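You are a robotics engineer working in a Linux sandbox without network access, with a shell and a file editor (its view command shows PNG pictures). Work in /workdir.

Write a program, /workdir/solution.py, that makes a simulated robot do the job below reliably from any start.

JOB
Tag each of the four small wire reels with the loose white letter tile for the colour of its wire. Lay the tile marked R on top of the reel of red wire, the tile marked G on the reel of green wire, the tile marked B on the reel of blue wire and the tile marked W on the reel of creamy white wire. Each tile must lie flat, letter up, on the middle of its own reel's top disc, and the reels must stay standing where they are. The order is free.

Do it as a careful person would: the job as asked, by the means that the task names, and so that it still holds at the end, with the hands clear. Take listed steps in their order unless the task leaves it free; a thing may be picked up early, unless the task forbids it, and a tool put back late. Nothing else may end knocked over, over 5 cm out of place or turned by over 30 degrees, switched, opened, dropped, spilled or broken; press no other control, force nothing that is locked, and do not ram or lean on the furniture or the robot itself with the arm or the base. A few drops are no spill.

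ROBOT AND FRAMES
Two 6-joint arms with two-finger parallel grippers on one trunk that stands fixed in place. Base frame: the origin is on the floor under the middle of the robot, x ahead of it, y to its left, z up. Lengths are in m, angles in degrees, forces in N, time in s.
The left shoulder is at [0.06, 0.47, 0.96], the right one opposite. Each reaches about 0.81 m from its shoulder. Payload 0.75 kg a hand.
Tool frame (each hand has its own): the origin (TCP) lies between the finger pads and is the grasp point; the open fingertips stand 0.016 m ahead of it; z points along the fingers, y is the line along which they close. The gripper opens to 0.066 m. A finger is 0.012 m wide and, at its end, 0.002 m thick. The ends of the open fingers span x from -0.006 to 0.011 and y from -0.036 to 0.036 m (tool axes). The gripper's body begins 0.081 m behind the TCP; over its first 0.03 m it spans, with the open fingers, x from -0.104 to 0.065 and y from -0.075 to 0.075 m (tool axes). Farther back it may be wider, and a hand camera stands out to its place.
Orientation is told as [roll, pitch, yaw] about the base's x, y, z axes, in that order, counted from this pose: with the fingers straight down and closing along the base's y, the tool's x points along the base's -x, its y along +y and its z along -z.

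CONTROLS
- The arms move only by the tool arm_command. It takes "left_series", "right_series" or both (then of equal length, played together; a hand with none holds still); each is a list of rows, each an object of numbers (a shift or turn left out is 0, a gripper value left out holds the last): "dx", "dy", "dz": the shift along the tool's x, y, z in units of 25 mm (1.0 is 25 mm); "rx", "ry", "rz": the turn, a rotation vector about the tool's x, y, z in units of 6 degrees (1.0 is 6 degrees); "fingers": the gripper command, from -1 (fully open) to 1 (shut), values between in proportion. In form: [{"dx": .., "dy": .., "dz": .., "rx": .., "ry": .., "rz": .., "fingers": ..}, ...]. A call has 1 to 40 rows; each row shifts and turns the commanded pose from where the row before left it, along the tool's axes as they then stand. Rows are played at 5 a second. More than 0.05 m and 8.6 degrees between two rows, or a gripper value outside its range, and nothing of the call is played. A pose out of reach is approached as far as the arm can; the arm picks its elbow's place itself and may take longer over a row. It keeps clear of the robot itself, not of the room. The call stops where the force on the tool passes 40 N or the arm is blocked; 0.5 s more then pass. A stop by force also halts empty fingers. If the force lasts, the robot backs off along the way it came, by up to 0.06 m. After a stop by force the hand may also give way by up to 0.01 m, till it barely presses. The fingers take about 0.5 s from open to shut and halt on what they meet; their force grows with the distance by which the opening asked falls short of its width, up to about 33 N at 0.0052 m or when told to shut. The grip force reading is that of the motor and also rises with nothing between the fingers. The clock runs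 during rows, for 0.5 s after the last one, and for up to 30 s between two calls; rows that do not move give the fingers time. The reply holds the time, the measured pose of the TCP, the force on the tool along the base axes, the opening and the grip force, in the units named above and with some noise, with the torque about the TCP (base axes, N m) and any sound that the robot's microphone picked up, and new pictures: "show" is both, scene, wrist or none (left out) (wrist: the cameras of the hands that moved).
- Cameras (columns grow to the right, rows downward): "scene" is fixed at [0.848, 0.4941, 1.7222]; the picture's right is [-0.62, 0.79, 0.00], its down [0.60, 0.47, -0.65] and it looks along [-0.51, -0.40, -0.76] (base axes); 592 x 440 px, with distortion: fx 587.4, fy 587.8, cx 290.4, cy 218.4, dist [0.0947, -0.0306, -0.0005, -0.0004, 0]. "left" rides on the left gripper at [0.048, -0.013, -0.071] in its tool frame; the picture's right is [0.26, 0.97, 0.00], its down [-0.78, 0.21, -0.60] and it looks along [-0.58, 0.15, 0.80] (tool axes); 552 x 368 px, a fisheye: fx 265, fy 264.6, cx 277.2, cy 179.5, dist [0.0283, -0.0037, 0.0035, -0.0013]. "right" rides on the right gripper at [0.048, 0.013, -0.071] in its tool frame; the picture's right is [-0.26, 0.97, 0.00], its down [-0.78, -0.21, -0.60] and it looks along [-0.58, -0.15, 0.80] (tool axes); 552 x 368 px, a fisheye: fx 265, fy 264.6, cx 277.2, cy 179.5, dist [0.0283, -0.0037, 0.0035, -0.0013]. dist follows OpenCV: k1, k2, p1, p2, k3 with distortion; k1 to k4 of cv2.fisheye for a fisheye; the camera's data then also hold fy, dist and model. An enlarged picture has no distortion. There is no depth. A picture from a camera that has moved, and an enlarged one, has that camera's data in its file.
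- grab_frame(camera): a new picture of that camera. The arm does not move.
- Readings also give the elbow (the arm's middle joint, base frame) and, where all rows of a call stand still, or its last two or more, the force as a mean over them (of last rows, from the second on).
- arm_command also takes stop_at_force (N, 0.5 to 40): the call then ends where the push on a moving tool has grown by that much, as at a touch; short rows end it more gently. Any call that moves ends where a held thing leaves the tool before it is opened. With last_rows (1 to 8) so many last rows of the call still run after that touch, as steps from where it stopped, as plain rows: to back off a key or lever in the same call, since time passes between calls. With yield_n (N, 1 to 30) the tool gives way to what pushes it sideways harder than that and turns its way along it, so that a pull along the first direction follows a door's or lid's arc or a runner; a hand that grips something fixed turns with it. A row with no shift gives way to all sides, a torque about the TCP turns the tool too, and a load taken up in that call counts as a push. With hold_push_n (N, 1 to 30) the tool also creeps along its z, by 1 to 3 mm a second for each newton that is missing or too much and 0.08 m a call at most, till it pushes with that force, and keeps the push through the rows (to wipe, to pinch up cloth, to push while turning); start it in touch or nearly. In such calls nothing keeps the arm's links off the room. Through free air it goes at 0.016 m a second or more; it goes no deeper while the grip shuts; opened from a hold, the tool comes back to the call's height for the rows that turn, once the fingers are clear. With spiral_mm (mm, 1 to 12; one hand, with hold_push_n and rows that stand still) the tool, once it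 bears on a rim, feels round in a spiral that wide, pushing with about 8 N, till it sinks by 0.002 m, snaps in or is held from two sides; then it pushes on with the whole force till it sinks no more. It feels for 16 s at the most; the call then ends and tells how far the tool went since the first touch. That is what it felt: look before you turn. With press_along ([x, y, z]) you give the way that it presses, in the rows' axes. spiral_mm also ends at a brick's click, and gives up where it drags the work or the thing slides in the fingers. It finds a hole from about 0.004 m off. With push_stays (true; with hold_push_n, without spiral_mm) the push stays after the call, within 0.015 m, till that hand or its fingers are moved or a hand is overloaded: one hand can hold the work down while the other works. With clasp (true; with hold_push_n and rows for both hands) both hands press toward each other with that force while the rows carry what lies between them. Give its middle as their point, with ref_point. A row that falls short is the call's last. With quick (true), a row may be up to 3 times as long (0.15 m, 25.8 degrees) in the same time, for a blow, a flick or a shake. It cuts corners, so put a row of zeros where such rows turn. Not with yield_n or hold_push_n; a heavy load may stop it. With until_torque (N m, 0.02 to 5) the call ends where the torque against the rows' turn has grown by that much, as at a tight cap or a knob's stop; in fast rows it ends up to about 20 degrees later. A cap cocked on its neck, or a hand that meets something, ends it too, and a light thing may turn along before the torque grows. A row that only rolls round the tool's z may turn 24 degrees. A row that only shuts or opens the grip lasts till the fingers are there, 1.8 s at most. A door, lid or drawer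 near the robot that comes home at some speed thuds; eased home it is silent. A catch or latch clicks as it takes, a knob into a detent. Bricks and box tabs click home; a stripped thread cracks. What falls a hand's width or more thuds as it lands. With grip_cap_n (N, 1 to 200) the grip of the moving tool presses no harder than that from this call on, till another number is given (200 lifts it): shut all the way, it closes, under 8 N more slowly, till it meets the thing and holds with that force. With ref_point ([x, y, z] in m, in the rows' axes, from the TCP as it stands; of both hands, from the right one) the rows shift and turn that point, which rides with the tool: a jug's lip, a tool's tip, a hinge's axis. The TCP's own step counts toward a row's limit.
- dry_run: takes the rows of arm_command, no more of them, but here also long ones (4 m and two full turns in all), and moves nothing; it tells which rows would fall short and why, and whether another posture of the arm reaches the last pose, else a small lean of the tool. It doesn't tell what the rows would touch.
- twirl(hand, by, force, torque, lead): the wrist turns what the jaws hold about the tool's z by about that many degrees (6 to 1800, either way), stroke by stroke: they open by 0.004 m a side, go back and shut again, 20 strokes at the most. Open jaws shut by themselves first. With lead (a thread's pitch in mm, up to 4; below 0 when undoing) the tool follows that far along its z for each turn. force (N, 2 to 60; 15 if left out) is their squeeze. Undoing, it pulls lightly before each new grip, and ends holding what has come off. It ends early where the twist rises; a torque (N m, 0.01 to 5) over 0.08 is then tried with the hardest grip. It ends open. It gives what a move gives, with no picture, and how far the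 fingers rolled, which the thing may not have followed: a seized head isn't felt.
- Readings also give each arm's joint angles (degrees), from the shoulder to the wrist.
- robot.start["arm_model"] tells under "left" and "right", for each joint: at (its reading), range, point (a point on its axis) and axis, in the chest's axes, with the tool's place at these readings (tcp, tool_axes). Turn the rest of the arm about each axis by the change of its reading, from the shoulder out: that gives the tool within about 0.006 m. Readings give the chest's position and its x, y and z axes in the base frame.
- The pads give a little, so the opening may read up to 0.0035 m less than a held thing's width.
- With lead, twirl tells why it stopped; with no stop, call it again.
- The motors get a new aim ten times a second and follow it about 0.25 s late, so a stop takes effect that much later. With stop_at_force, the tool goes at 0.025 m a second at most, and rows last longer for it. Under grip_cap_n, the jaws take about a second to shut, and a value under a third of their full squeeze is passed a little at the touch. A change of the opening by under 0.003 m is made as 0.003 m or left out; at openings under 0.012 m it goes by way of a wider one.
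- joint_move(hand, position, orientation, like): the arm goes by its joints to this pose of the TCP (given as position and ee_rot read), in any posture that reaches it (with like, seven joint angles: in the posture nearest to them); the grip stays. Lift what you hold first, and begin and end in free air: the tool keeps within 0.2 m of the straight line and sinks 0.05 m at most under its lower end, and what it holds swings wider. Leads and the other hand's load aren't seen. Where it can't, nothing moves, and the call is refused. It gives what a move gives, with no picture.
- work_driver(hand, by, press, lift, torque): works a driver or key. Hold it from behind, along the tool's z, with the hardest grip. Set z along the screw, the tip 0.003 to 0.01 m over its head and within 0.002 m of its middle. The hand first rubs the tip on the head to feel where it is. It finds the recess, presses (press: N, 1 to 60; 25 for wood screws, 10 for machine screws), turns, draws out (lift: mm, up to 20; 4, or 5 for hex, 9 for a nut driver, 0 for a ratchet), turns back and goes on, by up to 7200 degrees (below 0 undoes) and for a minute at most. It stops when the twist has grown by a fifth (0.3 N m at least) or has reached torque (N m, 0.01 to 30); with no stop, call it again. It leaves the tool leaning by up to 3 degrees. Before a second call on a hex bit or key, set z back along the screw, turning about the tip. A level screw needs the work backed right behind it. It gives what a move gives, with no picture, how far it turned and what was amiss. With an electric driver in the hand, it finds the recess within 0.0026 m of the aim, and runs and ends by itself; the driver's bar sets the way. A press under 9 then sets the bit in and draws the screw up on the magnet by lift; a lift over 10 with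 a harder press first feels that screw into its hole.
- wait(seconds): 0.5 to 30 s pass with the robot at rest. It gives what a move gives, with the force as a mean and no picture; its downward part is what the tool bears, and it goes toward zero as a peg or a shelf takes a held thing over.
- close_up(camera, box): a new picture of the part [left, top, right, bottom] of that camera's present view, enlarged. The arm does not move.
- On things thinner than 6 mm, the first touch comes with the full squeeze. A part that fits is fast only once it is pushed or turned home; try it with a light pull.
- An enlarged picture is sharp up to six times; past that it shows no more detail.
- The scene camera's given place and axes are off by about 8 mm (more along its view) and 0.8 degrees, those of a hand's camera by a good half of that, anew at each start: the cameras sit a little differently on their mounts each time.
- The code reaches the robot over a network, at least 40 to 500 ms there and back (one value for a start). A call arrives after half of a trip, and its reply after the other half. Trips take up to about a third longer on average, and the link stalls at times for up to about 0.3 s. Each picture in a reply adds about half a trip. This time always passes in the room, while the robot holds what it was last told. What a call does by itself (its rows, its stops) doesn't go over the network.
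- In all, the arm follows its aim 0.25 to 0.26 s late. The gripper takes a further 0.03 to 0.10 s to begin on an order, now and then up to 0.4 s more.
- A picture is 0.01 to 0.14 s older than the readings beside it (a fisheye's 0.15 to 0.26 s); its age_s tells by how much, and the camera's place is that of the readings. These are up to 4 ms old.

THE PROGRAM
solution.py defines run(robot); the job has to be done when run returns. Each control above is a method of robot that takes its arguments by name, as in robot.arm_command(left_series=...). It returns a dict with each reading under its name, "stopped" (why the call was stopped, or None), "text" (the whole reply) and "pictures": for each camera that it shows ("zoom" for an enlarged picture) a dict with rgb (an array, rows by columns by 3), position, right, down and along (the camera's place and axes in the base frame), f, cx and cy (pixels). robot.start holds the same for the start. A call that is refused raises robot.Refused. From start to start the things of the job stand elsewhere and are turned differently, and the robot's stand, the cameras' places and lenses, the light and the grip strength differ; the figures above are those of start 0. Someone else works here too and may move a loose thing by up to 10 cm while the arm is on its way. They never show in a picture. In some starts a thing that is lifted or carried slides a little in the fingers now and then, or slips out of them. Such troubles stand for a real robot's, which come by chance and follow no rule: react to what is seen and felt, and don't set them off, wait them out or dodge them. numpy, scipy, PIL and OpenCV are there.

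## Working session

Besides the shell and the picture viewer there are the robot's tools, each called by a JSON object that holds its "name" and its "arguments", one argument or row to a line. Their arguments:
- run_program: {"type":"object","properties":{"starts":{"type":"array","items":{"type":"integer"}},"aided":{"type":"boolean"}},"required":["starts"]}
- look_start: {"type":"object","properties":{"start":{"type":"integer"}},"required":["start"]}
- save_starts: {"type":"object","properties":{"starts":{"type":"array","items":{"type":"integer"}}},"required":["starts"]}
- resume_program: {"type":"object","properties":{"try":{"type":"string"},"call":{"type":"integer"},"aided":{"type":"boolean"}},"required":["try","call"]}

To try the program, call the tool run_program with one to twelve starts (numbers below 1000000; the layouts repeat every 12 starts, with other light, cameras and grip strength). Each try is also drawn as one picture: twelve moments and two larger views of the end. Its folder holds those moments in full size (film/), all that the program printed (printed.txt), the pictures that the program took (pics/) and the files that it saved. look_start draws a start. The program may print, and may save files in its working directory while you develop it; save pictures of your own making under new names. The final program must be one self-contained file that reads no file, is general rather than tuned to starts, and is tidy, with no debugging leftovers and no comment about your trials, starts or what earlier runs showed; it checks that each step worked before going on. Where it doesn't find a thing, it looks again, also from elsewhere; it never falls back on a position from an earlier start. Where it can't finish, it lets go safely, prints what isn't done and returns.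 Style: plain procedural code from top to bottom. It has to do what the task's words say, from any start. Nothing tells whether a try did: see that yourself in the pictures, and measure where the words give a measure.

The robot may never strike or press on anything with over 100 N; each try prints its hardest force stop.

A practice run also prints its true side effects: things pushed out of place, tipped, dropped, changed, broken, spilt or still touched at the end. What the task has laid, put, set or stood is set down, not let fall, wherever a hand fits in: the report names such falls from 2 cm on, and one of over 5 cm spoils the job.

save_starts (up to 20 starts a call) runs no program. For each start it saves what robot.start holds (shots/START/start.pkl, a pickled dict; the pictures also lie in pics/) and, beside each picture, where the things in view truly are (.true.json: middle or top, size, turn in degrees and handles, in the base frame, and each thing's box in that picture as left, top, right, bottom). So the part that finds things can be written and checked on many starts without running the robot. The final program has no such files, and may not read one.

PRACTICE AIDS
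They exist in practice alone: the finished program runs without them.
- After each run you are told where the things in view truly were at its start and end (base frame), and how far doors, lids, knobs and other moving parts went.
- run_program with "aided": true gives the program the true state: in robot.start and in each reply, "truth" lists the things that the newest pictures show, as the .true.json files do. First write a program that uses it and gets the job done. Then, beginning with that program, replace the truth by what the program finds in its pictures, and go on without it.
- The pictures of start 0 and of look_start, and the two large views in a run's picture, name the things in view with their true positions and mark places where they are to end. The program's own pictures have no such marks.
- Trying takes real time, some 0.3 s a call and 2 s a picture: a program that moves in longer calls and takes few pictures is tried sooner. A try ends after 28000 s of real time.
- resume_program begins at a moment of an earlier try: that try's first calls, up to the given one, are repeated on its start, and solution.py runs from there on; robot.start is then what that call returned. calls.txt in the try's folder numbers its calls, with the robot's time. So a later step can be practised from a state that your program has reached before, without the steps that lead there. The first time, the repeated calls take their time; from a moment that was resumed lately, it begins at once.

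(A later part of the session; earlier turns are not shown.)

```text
truly, at the end (base frame, m): wire reel middle [0.4, -0.216, 0.741], turned -152.0 degrees; letter tile middle [0.432, -0.053, 0.764], turned 92.0 degrees; wire reel middle [0.433, -0.054, 0.741], turned 105.0 degrees; letter tile middle [0.384, 0.129, 0.764], turned -90.0 degrees; wire reel middle [0.383, 0.128, 0.741], turned 90.0 degrees; letter tile middle [0.384, 0.306, 0.764], turned -65.0 degrees; wire reel middle [0.385, 0.306, 0.741], turned -27.0 degrees; letter tile middle [0.432, -0.37, 0.897], turned -90.0 degrees; letter tile middle [0.432, -0.336, 0.897], turned -90.0 degrees; letter tile middle [0.432, -0.403, 0.897], turned -90.0 degrees; letter tile middle [0.432, -0.303, 0.897], turned -90.0 degrees; letter tile middle [0.432, -0.437, 0.897], turned -90.0 degrees; letter tile middle [0.432, -0.37, 0.828], turned -90.0 degrees; letter tile middle [0.432, -0.336, 0.828], turned -90.0 degrees; letter tile middle [0.432, -0.403, 0.828], turned -90.0 degrees; letter tile middle [0.432, -0.303, 0.828], turned -90.0 degrees
truly, parts that move: piano middle e key turns from 0 (shut) to 3 (open) degrees: -0 at the start, -0 to -0 on the way, -0 at the end; piano middle f key turns from 0 (shut) to 3 (open) degrees: -0 at the start, -0 to -0 on the way, -0 at the end; piano middle d key turns from 0 (shut) to 3 (open) degrees: -0 at the start, -0 to -0 on the way, -0 at the end; piano middle g key turns from 0 (shut) to 3 (open) degrees: -0 at the start, -0 to -0 on the way, -0 at the end; piano great g key turns from 0 (shut) to 3 (open) degrees: -0 at the start, -0 to -0 on the way, -0 at the end; piano middle c key turns from 0 (shut) to 3 (open) degrees: -0 at the start, -0 to -0 on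 the way, -0 at the end; piano great f key turns from 0 (shut) to 3 (open) degrees: -0 at the start, -0 to -0 on the way, -0 at the end; piano small b key turns from 0 (shut) to 3 (open) degrees: -0 at the start, -0 to -0 on the way, -0 at the end
Not on their reels: tiles R

start 124: the program ran to its end; ended at 1012 s after 487 calls; force stops 0; side effects: none; picture: runs/016_start124/film.png
truly, at the start (base frame, m): letter tile middle [0.33, -0.12, 0.721], turned -90.0 degrees; wire reel middle [0.371, -0.188, 0.741], turned -165.0 degrees; letter tile middle [0.325, 0.01, 0.721], turned -90.0 degrees; wire reel middle [0.347, -0.047, 0.741], turned 74.0 degrees; letter tile middle [0.325, 0.065, 0.721], turned -90.0 degrees; wire reel middle [0.319, 0.123, 0.741], turned 88.0 degrees; letter tile middle [0.338, 0.221, 0.721], turned -114.0 degrees; wire reel middle [0.335, 0.303, 0.741], turned 92.0 degrees; piano great f key middle [0.496, 0.182, 0.819], turned to -0.0 degrees (shut 0.0, open 3.0); piano great e key middle [0.497, 0.201, 0.819], turned to -0.0 degrees (shut 0.0, open 3.0); piano great d key middle [0.499, 0.227, 0.819], turned to -0.0 degrees (shut 0.0, open 3.0); piano great g key middle [0.497, 0.157, 0.819], turned to -0.0 degrees (shut 0.0, open 3.0); piano small b key middle [0.496, -0.058, 0.819], turned to -0.0 degrees (shut 0.0, open 3.0); piano great c key middle [0.497, 0.253, 0.819], turned to -0.0 degrees (shut 0.0, open 3.0); piano small a key middle [0.497, -0.033, 0.819], turned to -0.0 degrees (shut 0.0, open 3.0); piano middle c key middle [0.497, -0.077, 0.819], turned to -0.0 degrees (shut 0.0, open 3.0)
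truly, at the end (base frame, m): letter tile middle [0.337, -0.218, 0.764], turned -85.0 degrees; wire reel middle [0.336, -0.218, 0.741], turned -165.0 degrees; letter tile middle [0.348, -0.048, 0.764], turned -91.0 degrees; wire reel middle [0.347, -0.047, 0.741], turned 74.0 degrees; letter tile middle [0.32, 0.122, 0.764], turned -90.0 degrees; wire reel middle [0.319, 0.123, 0.741], turned 88.0 degrees; letter tile middle [0.336, 0.303, 0.764], turned -99.0 degrees; wire reel middle [0.335, 0.303, 0.741], turned 92.0 degrees; letter tile middle [0.381, -0.37, 0.897], turned -90.0 degrees; letter tile middle [0.381, -0.337, 0.897], turned -90.0 degrees; letter tile middle [0.381, -0.404, 0.897], turned -90.0 degrees; letter tile middle [0.381, -0.303, 0.897], turned -90.0 degrees; letter tile middle [0.381, -0.437, 0.897], turned -90.0 degrees; letter tile middle [0.381, -0.37, 0.828], turned -90.0 degrees; letter tile middle [0.381, -0.337, 0.828], turned -90.0 degrees; letter tile middle [0.381, -0.404, 0.828], turned -90.0 degrees
truly, parts that move: piano great f key turns from 0 (shut) to 3 (open) degrees: -0 at the start, -0 to -0 on the way, -0 at the end; piano great e key turns from 0 (shut) to 3 (open) degrees: -0 at the start, -0 to -0 on the way, -0 at the end; piano great d key turns from 0 (shut) to 3 (open) degrees: -0 at the start, -0 to -0 on the way, -0 at the end; piano great g key turns from 0 (shut) to 3 (open) degrees: -0 at the start, -0 to -0 on the way, -0 at the end; piano small b key turns from 0 (shut) to 3 (open) degrees: -0 at the start, -0 to -0 on the way, -0 at the end; piano great c key turns from 0 (shut) to 3 (open) degrees: -0 at the start, -0 to -0 on the way, -0 at the end; piano small a key turns from 0 (shut) to 3 (open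) degrees: -0 at the start, -0 to -0 on the way, -0 at the end; piano middle c key turns from 0 (shut) to 3 (open) degrees: -0 at the start, -0 to -0 on the way, -0 at the end
All four reels are tagged.

start 125: the program ran to its end; ended at 323 s after 166 calls; force stops 0; side effects: none; picture: runs/016_start125/film.png
truly, at the start (base frame, m): letter tile middle [0.38, -0.07, 0.721], turned -90.0 degrees; wire reel middle [0.391, -0.161, 0.741], turned 29.0 degrees; letter tile middle [0.375, 0.06, 0.721], turned -90.0 degrees; wire reel middle [0.426, 0.004, 0.741], turned 70.0 degrees; letter tile middle [0.375, 0.115, 0.721], turned -90.0 degrees; wire reel middle [0.432, 0.174, 0.741], turned 11.0 degrees; letter tile middle [0.373, 0.264, 0.721], turned -119.0 degrees; wire reel middle [0.433, 0.354, 0.741], turned 100.0 degrees; piano contra b key middle [0.546, 0.321, 0.819], turned to -0.0 degrees (shut 0.0, open 3.0); piano contra a key middle [0.547, 0.347, 0.819], turned to -0.0 degrees (shut 0.0, open 3.0); piano great c key middle [0.547, 0.303, 0.819], turned to -0.0 degrees (shut 0.0, open 3.0); piano contra g key middle [0.547, 0.372, 0.819], turned to -0.0 degrees (shut 0.0, open 3.0); piano contra f key middle [0.546, 0.397, 0.819], turned to -0.0 degrees (shut 0.0, open 3.0); piano great d key middle [0.549, 0.277, 0.819], turned to -0.0 degrees (shut 0.0, open 3.0); piano contra a sharp key middle [0.583, 0.332, 0.827], turned to -0.0 degrees (shut 0.0, open 3.0); piano contra g sharp key middle [0.583, 0.359, 0.827], turned to -0.0 degrees (shut 0.0, open 3.0)
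truly, at the end (base frame, m): letter tile middle [0.391, -0.162, 0.764], turned -90.0 degrees; wire reel middle [0.391, -0.161, 0.741], turned 29.0 degrees; letter tile middle [0.427, 0.004, 0.764], turned -105.0 degrees; wire reel middle [0.426, 0.004, 0.741], turned 70.0 degrees; letter tile middle [0.433, 0.175, 0.764], turned -91.0 degrees; wire reel middle [0.432, 0.174, 0.741], turned 11.0 degrees; letter tile middle [0.432, 0.356, 0.764], turned -88.0 degrees; wire reel middle [0.433, 0.354, 0.741], turned 100.0 degrees; letter tile middle [0.431, -0.354, 0.897], turned -90.0 degrees; letter tile middle [0.431, -0.387, 0.897], turned -90.0 degrees; letter tile middle [0.431, -0.32, 0.897], turned -90.0 degrees; letter tile middle [0.431, -0.287, 0.897], turned -90.0 degrees; letter tile middle [0.431, -0.354, 0.828], turned -90.0 degrees; light box power switch middle [0.449, -0.493, 0.943], turned to 7.0 degrees (shut -7.0, open 7.0); letter tile middle [0.431, -0.32, 0.828], turned -90.0 degrees; letter tile middle [0.431, -0.287, 0.828], turned -90.0 degrees
truly, parts that move: piano contra b key turns from 0 (shut) to 3 (open) degrees: -0 at the start, -0 to -0 on the way, -0 at the end; piano contra a key turns from 0 (shut) to 3 (open) degrees: -0 at the start, -0 to -0 on the way, -0 at the end; piano great c key turns from 0 (shut) to 3 (open) degrees: -0 at the start, -0 to -0 on the way, -0 at the end; piano contra g key turns from 0 (shut) to 3 (open) degrees: -0 at the start, -0 to -0 on the way, -0 at the end; piano contra f key turns from 0 (shut) to 3 (open) degrees: -0 at the start, -0 to -0 on the way, -0 at the end; piano great d key turns from 0 (shut) to 3 (open) degrees: -0 at the start, -0 to -0 on the way, -0 at the end; piano contra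 a sharp key turns from 0 (shut) to 3 (open) degrees: -0 at the start, -0 to -0 on the way, -0 at the end; piano contra g sharp key turns from 0 (shut) to 3 (open) degrees: -0 at the start, -0 to -0 on the way, -0 at the end
All four reels are tagged.

start 126: the program ran to its end; ended at 474 s after 225 calls; force stops 0; side effects: none; picture: runs/016_start126/film.png
truly, at the start (base frame, m): letter tile middle [0.33, -0.07, 0.721], turned -90.0 degrees; wire reel middle [0.346, -0.162, 0.741], turned -39.0 degrees; letter tile middle [0.325, 0.061, 0.721], turned -89.0 degrees; wire reel middle [0.346, 0.01, 0.741], turned 74.0 degrees; letter tile middle [0.325, 0.115, 0.721], turned -90.0 degrees; wire reel middle [0.374, 0.172, 0.741], turned 93.0 degrees; letter tile middle [0.345, 0.262, 0.721], turned 100.0 degrees; wire reel middle [0.363, 0.367, 0.741], turned 86.0 degrees; piano great e key middle [0.497, 0.251, 0.819], turned to -0.0 degrees (shut 0.0, open 3.0); piano great d key middle [0.499, 0.277, 0.819], turned to -0.0 degrees (shut 0.0, open 3.0); piano great f key middle [0.496, 0.232, 0.819], turned to -0.0 degrees (shut 0.0, open 3.0); piano great c key middle [0.497, 0.303, 0.819], turned to -0.0 degrees (shut 0.0, open 3.0); piano contra b key middle [0.496, 0.322, 0.819], turned to -0.0 degrees (shut 0.0, open 3.0); piano great g key middle [0.497, 0.207, 0.819], turned to -0.0 degrees (shut 0.0, open 3.0); piano contra a key middle [0.497, 0.347, 0.819], turned to -0.0 degrees (shut 0.0, open 3.0); piano great d sharp key middle [0.533, 0.263, 0.827], turned to -0.0 degrees (shut 0.0, open 3.0)
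truly, at the end (base frame, m): letter tile middle [0.347, -0.163, 0.764], turned -90.0 degrees; wire reel middle [0.346, -0.162, 0.741], turned -39.0 degrees; letter tile middle [0.346, 0.009, 0.764], turned -89.0 degrees; wire reel middle [0.346, 0.009, 0.741], turned 73.0 degrees; letter tile middle [0.374, 0.172, 0.764], turned -90.0 degrees; wire reel middle [0.374, 0.172, 0.741], turned 93.0 degrees; letter tile middle [0.363, 0.367, 0.764], turned 100.0 degrees; wire reel middle [0.363, 0.367, 0.741], turned 85.0 degrees; letter tile middle [0.382, -0.353, 0.897], turned -90.0 degrees; letter tile middle [0.382, -0.387, 0.897], turned -90.0 degrees; letter tile middle [0.382, -0.32, 0.897], turned -90.0 degrees; letter tile middle [0.382, -0.353, 0.828], turned -90.0 degrees; letter tile middle [0.382, -0.32, 0.828], turned -90.0 degrees; light box middle [0.395, -0.383, 0.829], turned -90.0 degrees; letter tile middle [0.382, -0.286, 0.828], turned -90.0 degrees; letter tile middle [0.382, -0.253, 0.828], turned -90.0 degrees
truly, parts that move: piano great e key turns from 0 (shut) to 3 (open) degrees: -0 at the start, -0 to -0 on the way, -0 at the end; piano great d key turns from 0 (shut) to 3 (open) degrees: -0 at the start, -0 to -0 on the way, -0 at the end; piano great f key turns from 0 (shut) to 3 (open) degrees: -0 at the start, -0 to -0 on the way, -0 at the end; piano great c key turns from 0 (shut) to 3 (open) degrees: -0 at the start, -0 to -0 on the way, -0 at the end; piano contra b key turns from 0 (shut) to 3 (open) degrees: -0 at the start, -0 to -0 on the way, -0 at the end; piano great g key turns from 0 (shut) to 3 (open) degrees: -0 at the start, -0 to -0 on the way, -0 at the end; piano contra a key turns from 0 (shut) to 3 (open)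 degrees: -0 at the start, -0 to -0 on the way, -0 at the end; piano great d sharp key turns from 0 (shut) to 3 (open) degrees: -0 at the start, -0 to -0 on the way, -0 at the end
All four reels are tagged.

start 127: the program ran to its end; ended at 402 s after 199 calls; force stops 0; side effects: none; picture: runs/016_start127/film.png
truly, at the start (base frame, m): letter tile middle [0.317, -0.128, 0.721], turned -88.0 degrees; wire reel middle [0.342, -0.229, 0.741], turned -86.0 degrees; letter tile middle [0.325, 0.011, 0.721], turned -90.0 degrees; wire reel middle [0.326, -0.04, 0.741], turned 24.0 degrees; letter tile middle [0.325, 0.065, 0.721], turned -90.0 degrees; wire reel middle [0.36, 0.12, 0.741], turned -90.0 degrees; letter tile middle [0.393, 0.212, 0.721], turned -80.0 degrees; wire reel middle [0.358, 0.304, 0.741], turned -94.0 degrees; piano great e key middle [0.497, 0.201, 0.819], turned to -0.0 degrees (shut 0.0, open 3.0); piano great d key middle [0.499, 0.227, 0.819], turned to -0.0 degrees (shut 0.0, open 3.0); piano great f key middle [0.496, 0.182, 0.819], turned to -0.0 degrees (shut 0.0, open 3.0); piano great c key middle [0.497, 0.253, 0.819], turned to -0.0 degrees (shut 0.0, open 3.0); piano contra b key middle [0.496, 0.271, 0.819], turned to -0.0 degrees (shut 0.0, open 3.0); piano great g key middle [0.497, 0.157, 0.819], turned to -0.0 degrees (shut 0.0, open 3.0); piano great d sharp key middle [0.533, 0.213, 0.827], turned to -0.0 degrees (shut 0.0, open 3.0); piano great c sharp key middle [0.533, 0.241, 0.827], turned to -0.0 degrees (shut 0.0, open 3.0)
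truly, at the end (base frame, m): letter tile middle [0.342, -0.23, 0.764], turned -88.0 degrees; wire reel middle [0.342, -0.229, 0.741], turned -86.0 degrees; letter tile middle [0.324, -0.04, 0.764], turned -104.0 degrees; wire reel middle [0.326, -0.039, 0.741], turned 22.0 degrees; letter tile middle [0.361, 0.118, 0.764], turned -90.0 degrees; wire reel middle [0.36, 0.12, 0.741], turned -90.0 degrees; letter tile middle [0.359, 0.303, 0.764], turned -94.0 degrees; wire reel middle [0.358, 0.304, 0.741], turned -94.0 degrees; letter tile middle [0.381, -0.37, 0.897], turned -90.0 degrees; letter tile middle [0.381, -0.337, 0.897], turned -90.0 degrees; letter tile middle [0.381, -0.404, 0.897], turned -90.0 degrees; letter tile middle [0.381, -0.303, 0.897], turned -90.0 degrees; letter tile middle [0.381, -0.437, 0.897], turned -90.0 degrees; letter tile middle [0.381, -0.37, 0.828], turned -90.0 degrees; letter tile middle [0.381, -0.337, 0.828], turned -90.0 degrees; letter tile middle [0.381, -0.404, 0.828], turned -90.0 degrees
truly, parts that move: piano great e key turns from 0 (shut) to 3 (open) degrees: -0 at the start, -0 to -0 on the way, -0 at the end; piano great d key turns from 0 (shut) to 3 (open) degrees: -0 at the start, -0 to -0 on the way, -0 at the end; piano great f key turns from 0 (shut) to 3 (open) degrees: -0 at the start, -0 to -0 on the way, -0 at the end; piano great c key turns from 0 (shut) to 3 (open) degrees: -0 at the start, -0 to -0 on the way, -0 at the end; piano contra b key turns from 0 (shut) to 3 (open) degrees: -0 at the start, -0 to -0 on the way, -0 at the end; piano great g key turns from 0 (shut) to 3 (open) degrees: -0 at the start, -0 to -0 on the way, -0 at the end; piano great d sharp key turns from 0 (shut) to 3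 (open) degrees: -0 at the start, -0 to -0 on the way, -0 at the end; piano great c sharp key turns from 0 (shut) to 3 (open) degrees: -0 at the start, -0 to -0 on the way, -0 at the end
All four reels are tagged.

start 128: the program ran to its end; ended at 500 s after 225 calls; force stops 0; side effects: none; picture: runs/016_start128/film.png
truly, at the start (base frame, m): letter tile middle [0.401, -0.14, 0.721], turned 167.0 degrees; wire reel middle [0.38, -0.224, 0.741], turned -89.0 degrees; letter tile middle [0.375, 0.01, 0.721], turned -89.0 degrees; wire reel middle [0.389, -0.04, 0.741], turned -10.0 degrees; letter tile middle [0.375, 0.065, 0.721], turned -90.0 degrees; wire reel middle [0.41, 0.12, 0.741], turned -90.0 degrees; letter tile middle [0.372, 0.187, 0.721], turned 116.0 degrees; wire reel middle [0.38, 0.305, 0.741], turned 128.0 degrees; piano middle e key middle [0.547, -0.128, 0.819], turned to -0.0 degrees (shut 0.0, open 3.0); piano middle f key middle [0.546, -0.147, 0.819], turned to -0.0 degrees (shut 0.0, open 3.0); piano middle d key middle [0.549, -0.103, 0.819], turned to -0.0 degrees (shut 0.0, open 3.0); piano middle c key middle [0.547, -0.077, 0.819], turned to -0.0 degrees (shut 0.0, open 3.0); piano middle g key middle [0.547, -0.172, 0.819], turned to -0.0 degrees (shut 0.0, open 3.0); piano small b key middle [0.546, -0.058, 0.819], turned to -0.0 degrees (shut 0.0, open 3.0); piano middle a key middle [0.547, -0.198, 0.819], turned to -0.0 degrees (shut 0.0, open 3.0); piano small a key middle [0.547, -0.033, 0.819], turned to -0.0 degrees (shut 0.0, open 3.0)
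truly, at the end (base frame, m): letter tile middle [0.381, -0.225, 0.764], turned 106.0 degrees; wire reel middle [0.38, -0.224, 0.741], turned -89.0 degrees; letter tile middle [0.39, -0.045, 0.764], turned -88.0 degrees; wire reel middle [0.39, -0.044, 0.741], turned -10.0 degrees; letter tile middle [0.411, 0.121, 0.764], turned -90.0 degrees; wire reel middle [0.41, 0.12, 0.741], turned -90.0 degrees; letter tile middle [0.381, 0.306, 0.764], turned 101.0 degrees; wire reel middle [0.38, 0.305, 0.741], turned 128.0 degrees; letter tile middle [0.431, -0.37, 0.897], turned -90.0 degrees; letter tile middle [0.431, -0.337, 0.897], turned -90.0 degrees; letter tile middle [0.431, -0.404, 0.897], turned -90.0 degrees; letter tile middle [0.431, -0.303, 0.897], turned -90.0 degrees; letter tile middle [0.431, -0.437, 0.897], turned -90.0 degrees; letter tile middle [0.431, -0.37, 0.828], turned -90.0 degrees; letter tile middle [0.431, -0.337, 0.828], turned -90.0 degrees; letter tile middle [0.431, -0.404, 0.828], turned -90.0 degrees
truly, parts that move: piano middle e key turns from 0 (shut) to 3 (open) degrees: -0 at the start, -0 to -0 on the way, -0 at the end; piano middle f key turns from 0 (shut) to 3 (open) degrees: -0 at the start, -0 to -0 on the way, -0 at the end; piano middle d key turns from 0 (shut) to 3 (open) degrees: -0 at the start, -0 to -0 on the way, -0 at the end; piano middle c key turns from 0 (shut) to 3 (open) degrees: -0 at the start, -0 to -0 on the way, -0 at the end; piano middle g key turns from 0 (shut) to 3 (open) degrees: -0 at the start, -0 to -0 on the way, -0 at the end; piano small b key turns from 0 (shut) to 3 (open) degrees: -0 at the start, -0 to -0 on the way, -0 at the end; piano middle a key turns from 0 (shut) to 3 (open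) degrees: -0 at the start, -0 to -0 on the way, -0 at the end; piano small a key turns from 0 (shut) to 3 (open) degrees: -0 at the start, -0 to -0 on the way, -0 at the end
All four reels are tagged.

start 129: the program ran to its end; ended at 418 s after 196 calls; force stops 0; side effects: none; picture: runs/016_start129/film.png
truly, at the start (base frame, m): letter tile middle [0.443, -0.077, 0.721], turned 73.0 degrees; wire reel middle [0.429, -0.178, 0.741], turned -175.0 degrees; letter tile middle [0.425, 0.06, 0.721], turned -90.0 degrees; wire reel middle [0.474, -0.002, 0.741], turned 56.0 degrees; letter tile middle [0.446, 0.097, 0.721], turned -90.0 degrees; wire reel middle [0.46, 0.17, 0.742], turned -90.0 degrees; letter tile middle [0.438, 0.233, 0.721], turned 56.0 degrees; wire reel middle [0.466, 0.329, 0.741], turned 120.0 degrees; piano contra b key middle [0.596, 0.321, 0.819], turned to -0.0 degrees (shut 0.0, open 3.0); piano great c key middle [0.597, 0.303, 0.819], turned to -0.0 degrees (shut 0.0, open 3.0); piano contra a key middle [0.597, 0.347, 0.819], turned to -0.0 degrees (shut 0.0, open 3.0); piano contra g key middle [0.597, 0.372, 0.819], turned to -0.0 degrees (shut 0.0, open 3.0); piano great d key middle [0.599, 0.277, 0.819], turned to -0.0 degrees (shut 0.0, open 3.0); piano contra f key middle [0.596, 0.397, 0.819], turned to -0.0 degrees (shut 0.0, open 3.0); piano great e key middle [0.597, 0.251, 0.819], turned to -0.0 degrees (shut 0.0, open 3.0); piano great f key middle [0.596, 0.232, 0.819], turned to -0.0 degrees (shut 0.0, open 3.0)
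truly, at the end (base frame, m): letter tile middle [0.43, -0.178, 0.764], turned 59.0 degrees; wire reel middle [0.429, -0.178, 0.741], turned -175.0 degrees; letter tile middle [0.477, -0.002, 0.764], turned -103.0 degrees; wire reel middle [0.474, -0.002, 0.741], turned 56.0 degrees; letter tile middle [0.461, 0.171, 0.764], turned -90.0 degrees; wire reel middle [0.459, 0.171, 0.741], turned -89.0 degrees; letter tile middle [0.467, 0.329, 0.764], turned 71.0 degrees; wire reel middle [0.466, 0.329, 0.741], turned 120.0 degrees; letter tile middle [0.481, -0.354, 0.897], turned -90.0 degrees; letter tile middle [0.481, -0.387, 0.897], turned -90.0 degrees; letter tile middle [0.481, -0.32, 0.897], turned -90.0 degrees; letter tile middle [0.481, -0.287, 0.897], turned -90.0 degrees; letter tile middle [0.481, -0.253, 0.897], turned -90.0 degrees; letter tile middle [0.481, -0.354, 0.828], turned -90.0 degrees; letter tile middle [0.481, -0.32, 0.828], turned -90.0 degrees; light box power switch middle [0.499, -0.493, 0.943], turned to 7.0 degrees (shut -7.0, open 7.0)
truly, parts that move: piano contra b key turns from 0 (shut) to 3 (open) degrees: -0 at the start, -0 to -0 on the way, -0 at the end; piano great c key turns from 0 (shut) to 3 (open) degrees: -0 at the start, -0 to -0 on the way, -0 at the end; piano contra a key turns from 0 (shut) to 3 (open) degrees: -0 at the start, -0 to -0 on the way, -0 at the end; piano contra g key turns from 0 (shut) to 3 (open) degrees: -0 at the start, -0 to -0 on the way, -0 at the end; piano great d key turns from 0 (shut) to 3 (open) degrees: -0 at the start, -0 to -0 on the way, -0 at the end; piano contra f key turns from 0 (shut) to 3 (open) degrees: -0 at the start, -0 to -0 on the way, -0 at the end; piano great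 e key turns from 0 (shut) to 3 (open) degrees: -0 at the start, -0 to -0 on the way, -0 at the end; piano great f key turns from 0 (shut) to 3 (open) degrees: -0 at the start, -0 to -0 on the way, -0 at the end
All four reels are tagged.

start 130: the program ran to its end; ended at 1095 s after 438 calls; force stops 0; side effects: wire reel4 on the floor; wire reel4 was pushed out of place; picture: runs/016_start130/film.png
truly, at the start (base frame, m): letter tile middle [0.368, -0.126, 0.721], turned 90.0 degrees; wire reel middle [0.429, -0.221, 0.741], turned 6.0 degrees; letter tile middle [0.375, 0.01, 0.721], turned -90.0 degrees; wire reel middle [0.391, -0.062, 0.741], turned -58.0 degrees; letter tile middle [0.375, 0.065, 0.721], turned -90.0 degrees; wire reel middle [0.41, 0.12, 0.741], turned -90.0 degrees; letter tile middle [0.437, 0.223, 0.721], turned 68.0 degrees; wire reel middle [0.375, 0.314, 0.741], turned -63.0 degrees; piano contra g key middle [0.547, 0.322, 0.819], turned to -0.0 degrees (shut 0.0, open 3.0); piano contra a key middle [0.547, 0.297, 0.819], turned to -0.0 degrees (shut 0.0, open 3.0); piano contra f key middle [0.546, 0.347, 0.819], turned to -0.0 degrees (shut 0.0, open 3.0); piano contra b key middle [0.546, 0.271, 0.819], turned to -0.0 degrees (shut 0.0, open 3.0); piano contra e key middle [0.547, 0.366, 0.819], turned to -0.0 degrees (shut 0.0, open 3.0); piano great c key middle [0.547, 0.253, 0.819], turned to -0.0 degrees (shut 0.0, open 3.0); piano contra g sharp key middle [0.583, 0.309, 0.827], turned to -0.0 degrees (shut 0.0, open 3.0); piano contra f sharp key middle [0.583, 0.336, 0.827], turned to -0.0 degrees (shut 0.0, open 3.0)
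truly, at the end (base frame, m): letter tile middle [0.429, -0.222, 0.764], turned 89.0 degrees; wire reel middle [0.429, -0.221, 0.741], turned 6.0 degrees; letter tile middle [0.466, 0.017, 0.721], turned -91.0 degrees; wire reel middle [0.559, -0.139, 0.021], turned -42.0 degrees; letter tile middle [0.411, 0.119, 0.764], turned -91.0 degrees; wire reel middle [0.41, 0.12, 0.741], turned -90.0 degrees; letter tile middle [0.375, 0.315, 0.764], turned 82.0 degrees; wire reel middle [0.375, 0.314, 0.741], turned -63.0 degrees; letter tile middle [0.431, -0.37, 0.897], turned -90.0 degrees; letter tile middle [0.431, -0.337, 0.897], turned -90.0 degrees; letter tile middle [0.431, -0.404, 0.897], turned -90.0 degrees; letter tile middle [0.431, -0.303, 0.897], turned -90.0 degrees; letter tile middle [0.431, -0.437, 0.897], turned -90.0 degrees; letter tile middle [0.431, -0.37, 0.828], turned -90.0 degrees; letter tile middle [0.431, -0.337, 0.828], turned -90.0 degrees; letter tile middle [0.431, -0.404, 0.828], turned -90.0 degrees
truly, parts that move: piano contra g key turns from 0 (shut) to 3 (open) degrees: -0 at the start, -0 to -0 on the way, -0 at the end; piano contra a key turns from 0 (shut) to 3 (open) degrees: -0 at the start, -0 to -0 on the way, -0 at the end; piano contra f key turns from 0 (shut) to 3 (open) degrees: -0 at the start, -0 to -0 on the way, -0 at the end; piano contra b key turns from 0 (shut) to 3 (open) degrees: -0 at the start, -0 to -0 on the way, -0 at the end; piano contra e key turns from 0 (shut) to 3 (open) degrees: -0 at the start, -0 to -0 on the way, -0 at the end; piano great c key turns from 0 (shut) to 3 (open) degrees: -0 at the start, -0 to -0 on the way, -0 at the end; piano contra g sharp key turns from 0 (shut) to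 3 (open) degrees: -0 at the start, -0 to -0 on the way, -0 at the end; piano contra f sharp key turns from 0 (shut) to 3 (open) degrees: -0 at the start, -0 to -0 on the way, -0 at the end
Not on their reels: tiles G

start 131: the program ran to its end; ended at 466 s after 222 calls; force stops 0; side effects: none; picture: runs/016_start131/film.png
truly, at the start (base frame, m): letter tile middle [0.418, -0.119, 0.721], turned -102.0 degrees; wire reel middle [0.368, -0.246, 0.741], turned -100.0 degrees; letter tile middle [0.375, 0.01, 0.721], turned -90.0 degrees; wire reel middle [0.427, -0.045, 0.741], turned 80.0 degrees; letter tile middle [0.375, 0.065, 0.721], turned -90.0 degrees; wire reel middle [0.41, 0.12, 0.741], turned -90.0 degrees; letter tile middle [0.392, 0.218, 0.721], turned -168.0 degrees; wire reel middle [0.389, 0.317, 0.741], turned 2.0 degrees; piano middle c key middle [0.547, -0.077, 0.819], turned to -0.0 degrees (shut 0.0, open 3.0); piano small b key middle [0.546, -0.058, 0.819], turned to -0.0 degrees (shut 0.0, open 3.0); piano middle d key middle [0.549, -0.103, 0.819], turned to -0.0 degrees (shut 0.0, open 3.0); piano middle e key middle [0.547, -0.128, 0.819], turned to -0.0 degrees (shut 0.0, open 3.0); piano small a key middle [0.547, -0.033, 0.819], turned to -0.0 degrees (shut 0.0, open 3.0); piano middle f key middle [0.546, -0.147, 0.819], turned to -0.0 degrees (shut 0.0, open 3.0); piano small g key middle [0.547, -0.008, 0.819], turned to -0.0 degrees (shut 0.0, open 3.0); piano middle g key middle [0.547, -0.172, 0.819], turned to -0.0 degrees (shut 0.0, open 3.0)
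truly, at the end (base frame, m): letter tile middle [0.369, -0.247, 0.764], turned -58.0 degrees; wire reel middle [0.368, -0.246, 0.741], turned -100.0 degrees; letter tile middle [0.426, -0.045, 0.764], turned -90.0 degrees; wire reel middle [0.427, -0.045, 0.741], turned 80.0 degrees; letter tile middle [0.411, 0.12, 0.764], turned -91.0 degrees; wire reel middle [0.41, 0.12, 0.741], turned -90.0 degrees; letter tile middle [0.389, 0.316, 0.764], turned -137.0 degrees; wire reel middle [0.389, 0.317, 0.741], turned 2.0 degrees; letter tile middle [0.431, -0.37, 0.897], turned -90.0 degrees; letter tile middle [0.431, -0.337, 0.897], turned -90.0 degrees; letter tile middle [0.431, -0.404, 0.897], turned -90.0 degrees; letter tile middle [0.431, -0.303, 0.897], turned -90.0 degrees; letter tile middle [0.431, -0.437, 0.897], turned -90.0 degrees; letter tile middle [0.431, -0.37, 0.828], turned -90.0 degrees; letter tile middle [0.431, -0.337, 0.828], turned -90.0 degrees; letter tile middle [0.431, -0.404, 0.828], turned -90.0 degrees
truly, parts that move: piano middle c key turns from 0 (shut) to 3 (open) degrees: -0 at the start, -0 to -0 on the way, -0 at the end; piano small b key turns from 0 (shut) to 3 (open) degrees: -0 at the start, -0 to -0 on the way, -0 at the end; piano middle d key turns from 0 (shut) to 3 (open) degrees: -0 at the start, -0 to -0 on the way, -0 at the end; piano middle e key turns from 0 (shut) to 3 (open) degrees: -0 at the start, -0 to -0 on the way, -0 at the end; piano small a key turns from 0 (shut) to 3 (open) degrees: -0 at the start, -0 to -0 on the way, -0 at the end; piano middle f key turns from 0 (shut) to 3 (open) degrees: -0 at the start, -0 to -0 on the way, -0 at the end; piano small g key turns from 0 (shut) to 3 (open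) degrees: -0 at the start, -0 to -0 on the way, -0 at the end; piano middle g key turns from 0 (shut) to 3 (open) degrees: -0 at the start, -0 to -0 on the way, -0 at the end
All four reels are tagged.
```

```bash
cd /workdir; ls; ls runs | tail -15; wc -l src/*.py; cat my/summ.sh
```

```text
__pycache__
my
pics
runs
shots
solution.py
src
start0
015_start114
015_start115
015_start116
016_start120
016_start121
016_start122
016_start123
016_start124
016_start125
016_start126
016_start127
016_start128
016_start129
016_start130
016_start131
  102 src/a_base.py
  219 src/b_vision.py
  212 src/c_find.py
  243 src/d_move.py
  142 src/e_map.py
   61 src/f_room.py
  237 src/g_plan.py
  330 src/h_act.py
 1546 total
#!/bin/bash
# anomalies of runs
for d in "$@"; do echo "== $d"; python3 - "$d" <<'P'
import sys,re,ast
for l in open(sys.argv[1]+'/log.txt'):
    w=l.split(); k=w[1]; show=False
    if k in('STOPPED','SOUND','EXC') or (k=='placed' and w[2]=='False'): show=True
    elif k=='plan': print('  ',l.strip()[:110]); continue
    elif k=='shut' and abs(float(w[2])-.0317)>.001: show=True
    elif k=='held':
        v=ast.literal_eval(l[l.index('['):l.index(']')+1]); show=float(w[2])<.9 or max(map(abs,v[:3]))>3 or max(map(abs,v[3:]))>3
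    elif k=='track':
        v=ast.literal_eval(l[l.index('['):l.index(']')+1]); T=[re.split('[:/]',x) for x in w[2:] if ':' in x]
        show=float(T[0][1])<.75 or int(T[0][2])<12 or max(map(abs,v[:3]))>3 or any(t[0][0]=='r' and int(t[3])>=40 and float(t[1])<.55 for t in T[1:])
    elif k in('down','set') and '[' in l:
        v=ast.literal_eval(l[l.index('['):l.index(']')+1]); show=max(map(abs,v[:2]))>3.2
    if show: print('  !',l.strip()[:230])
P
done
```

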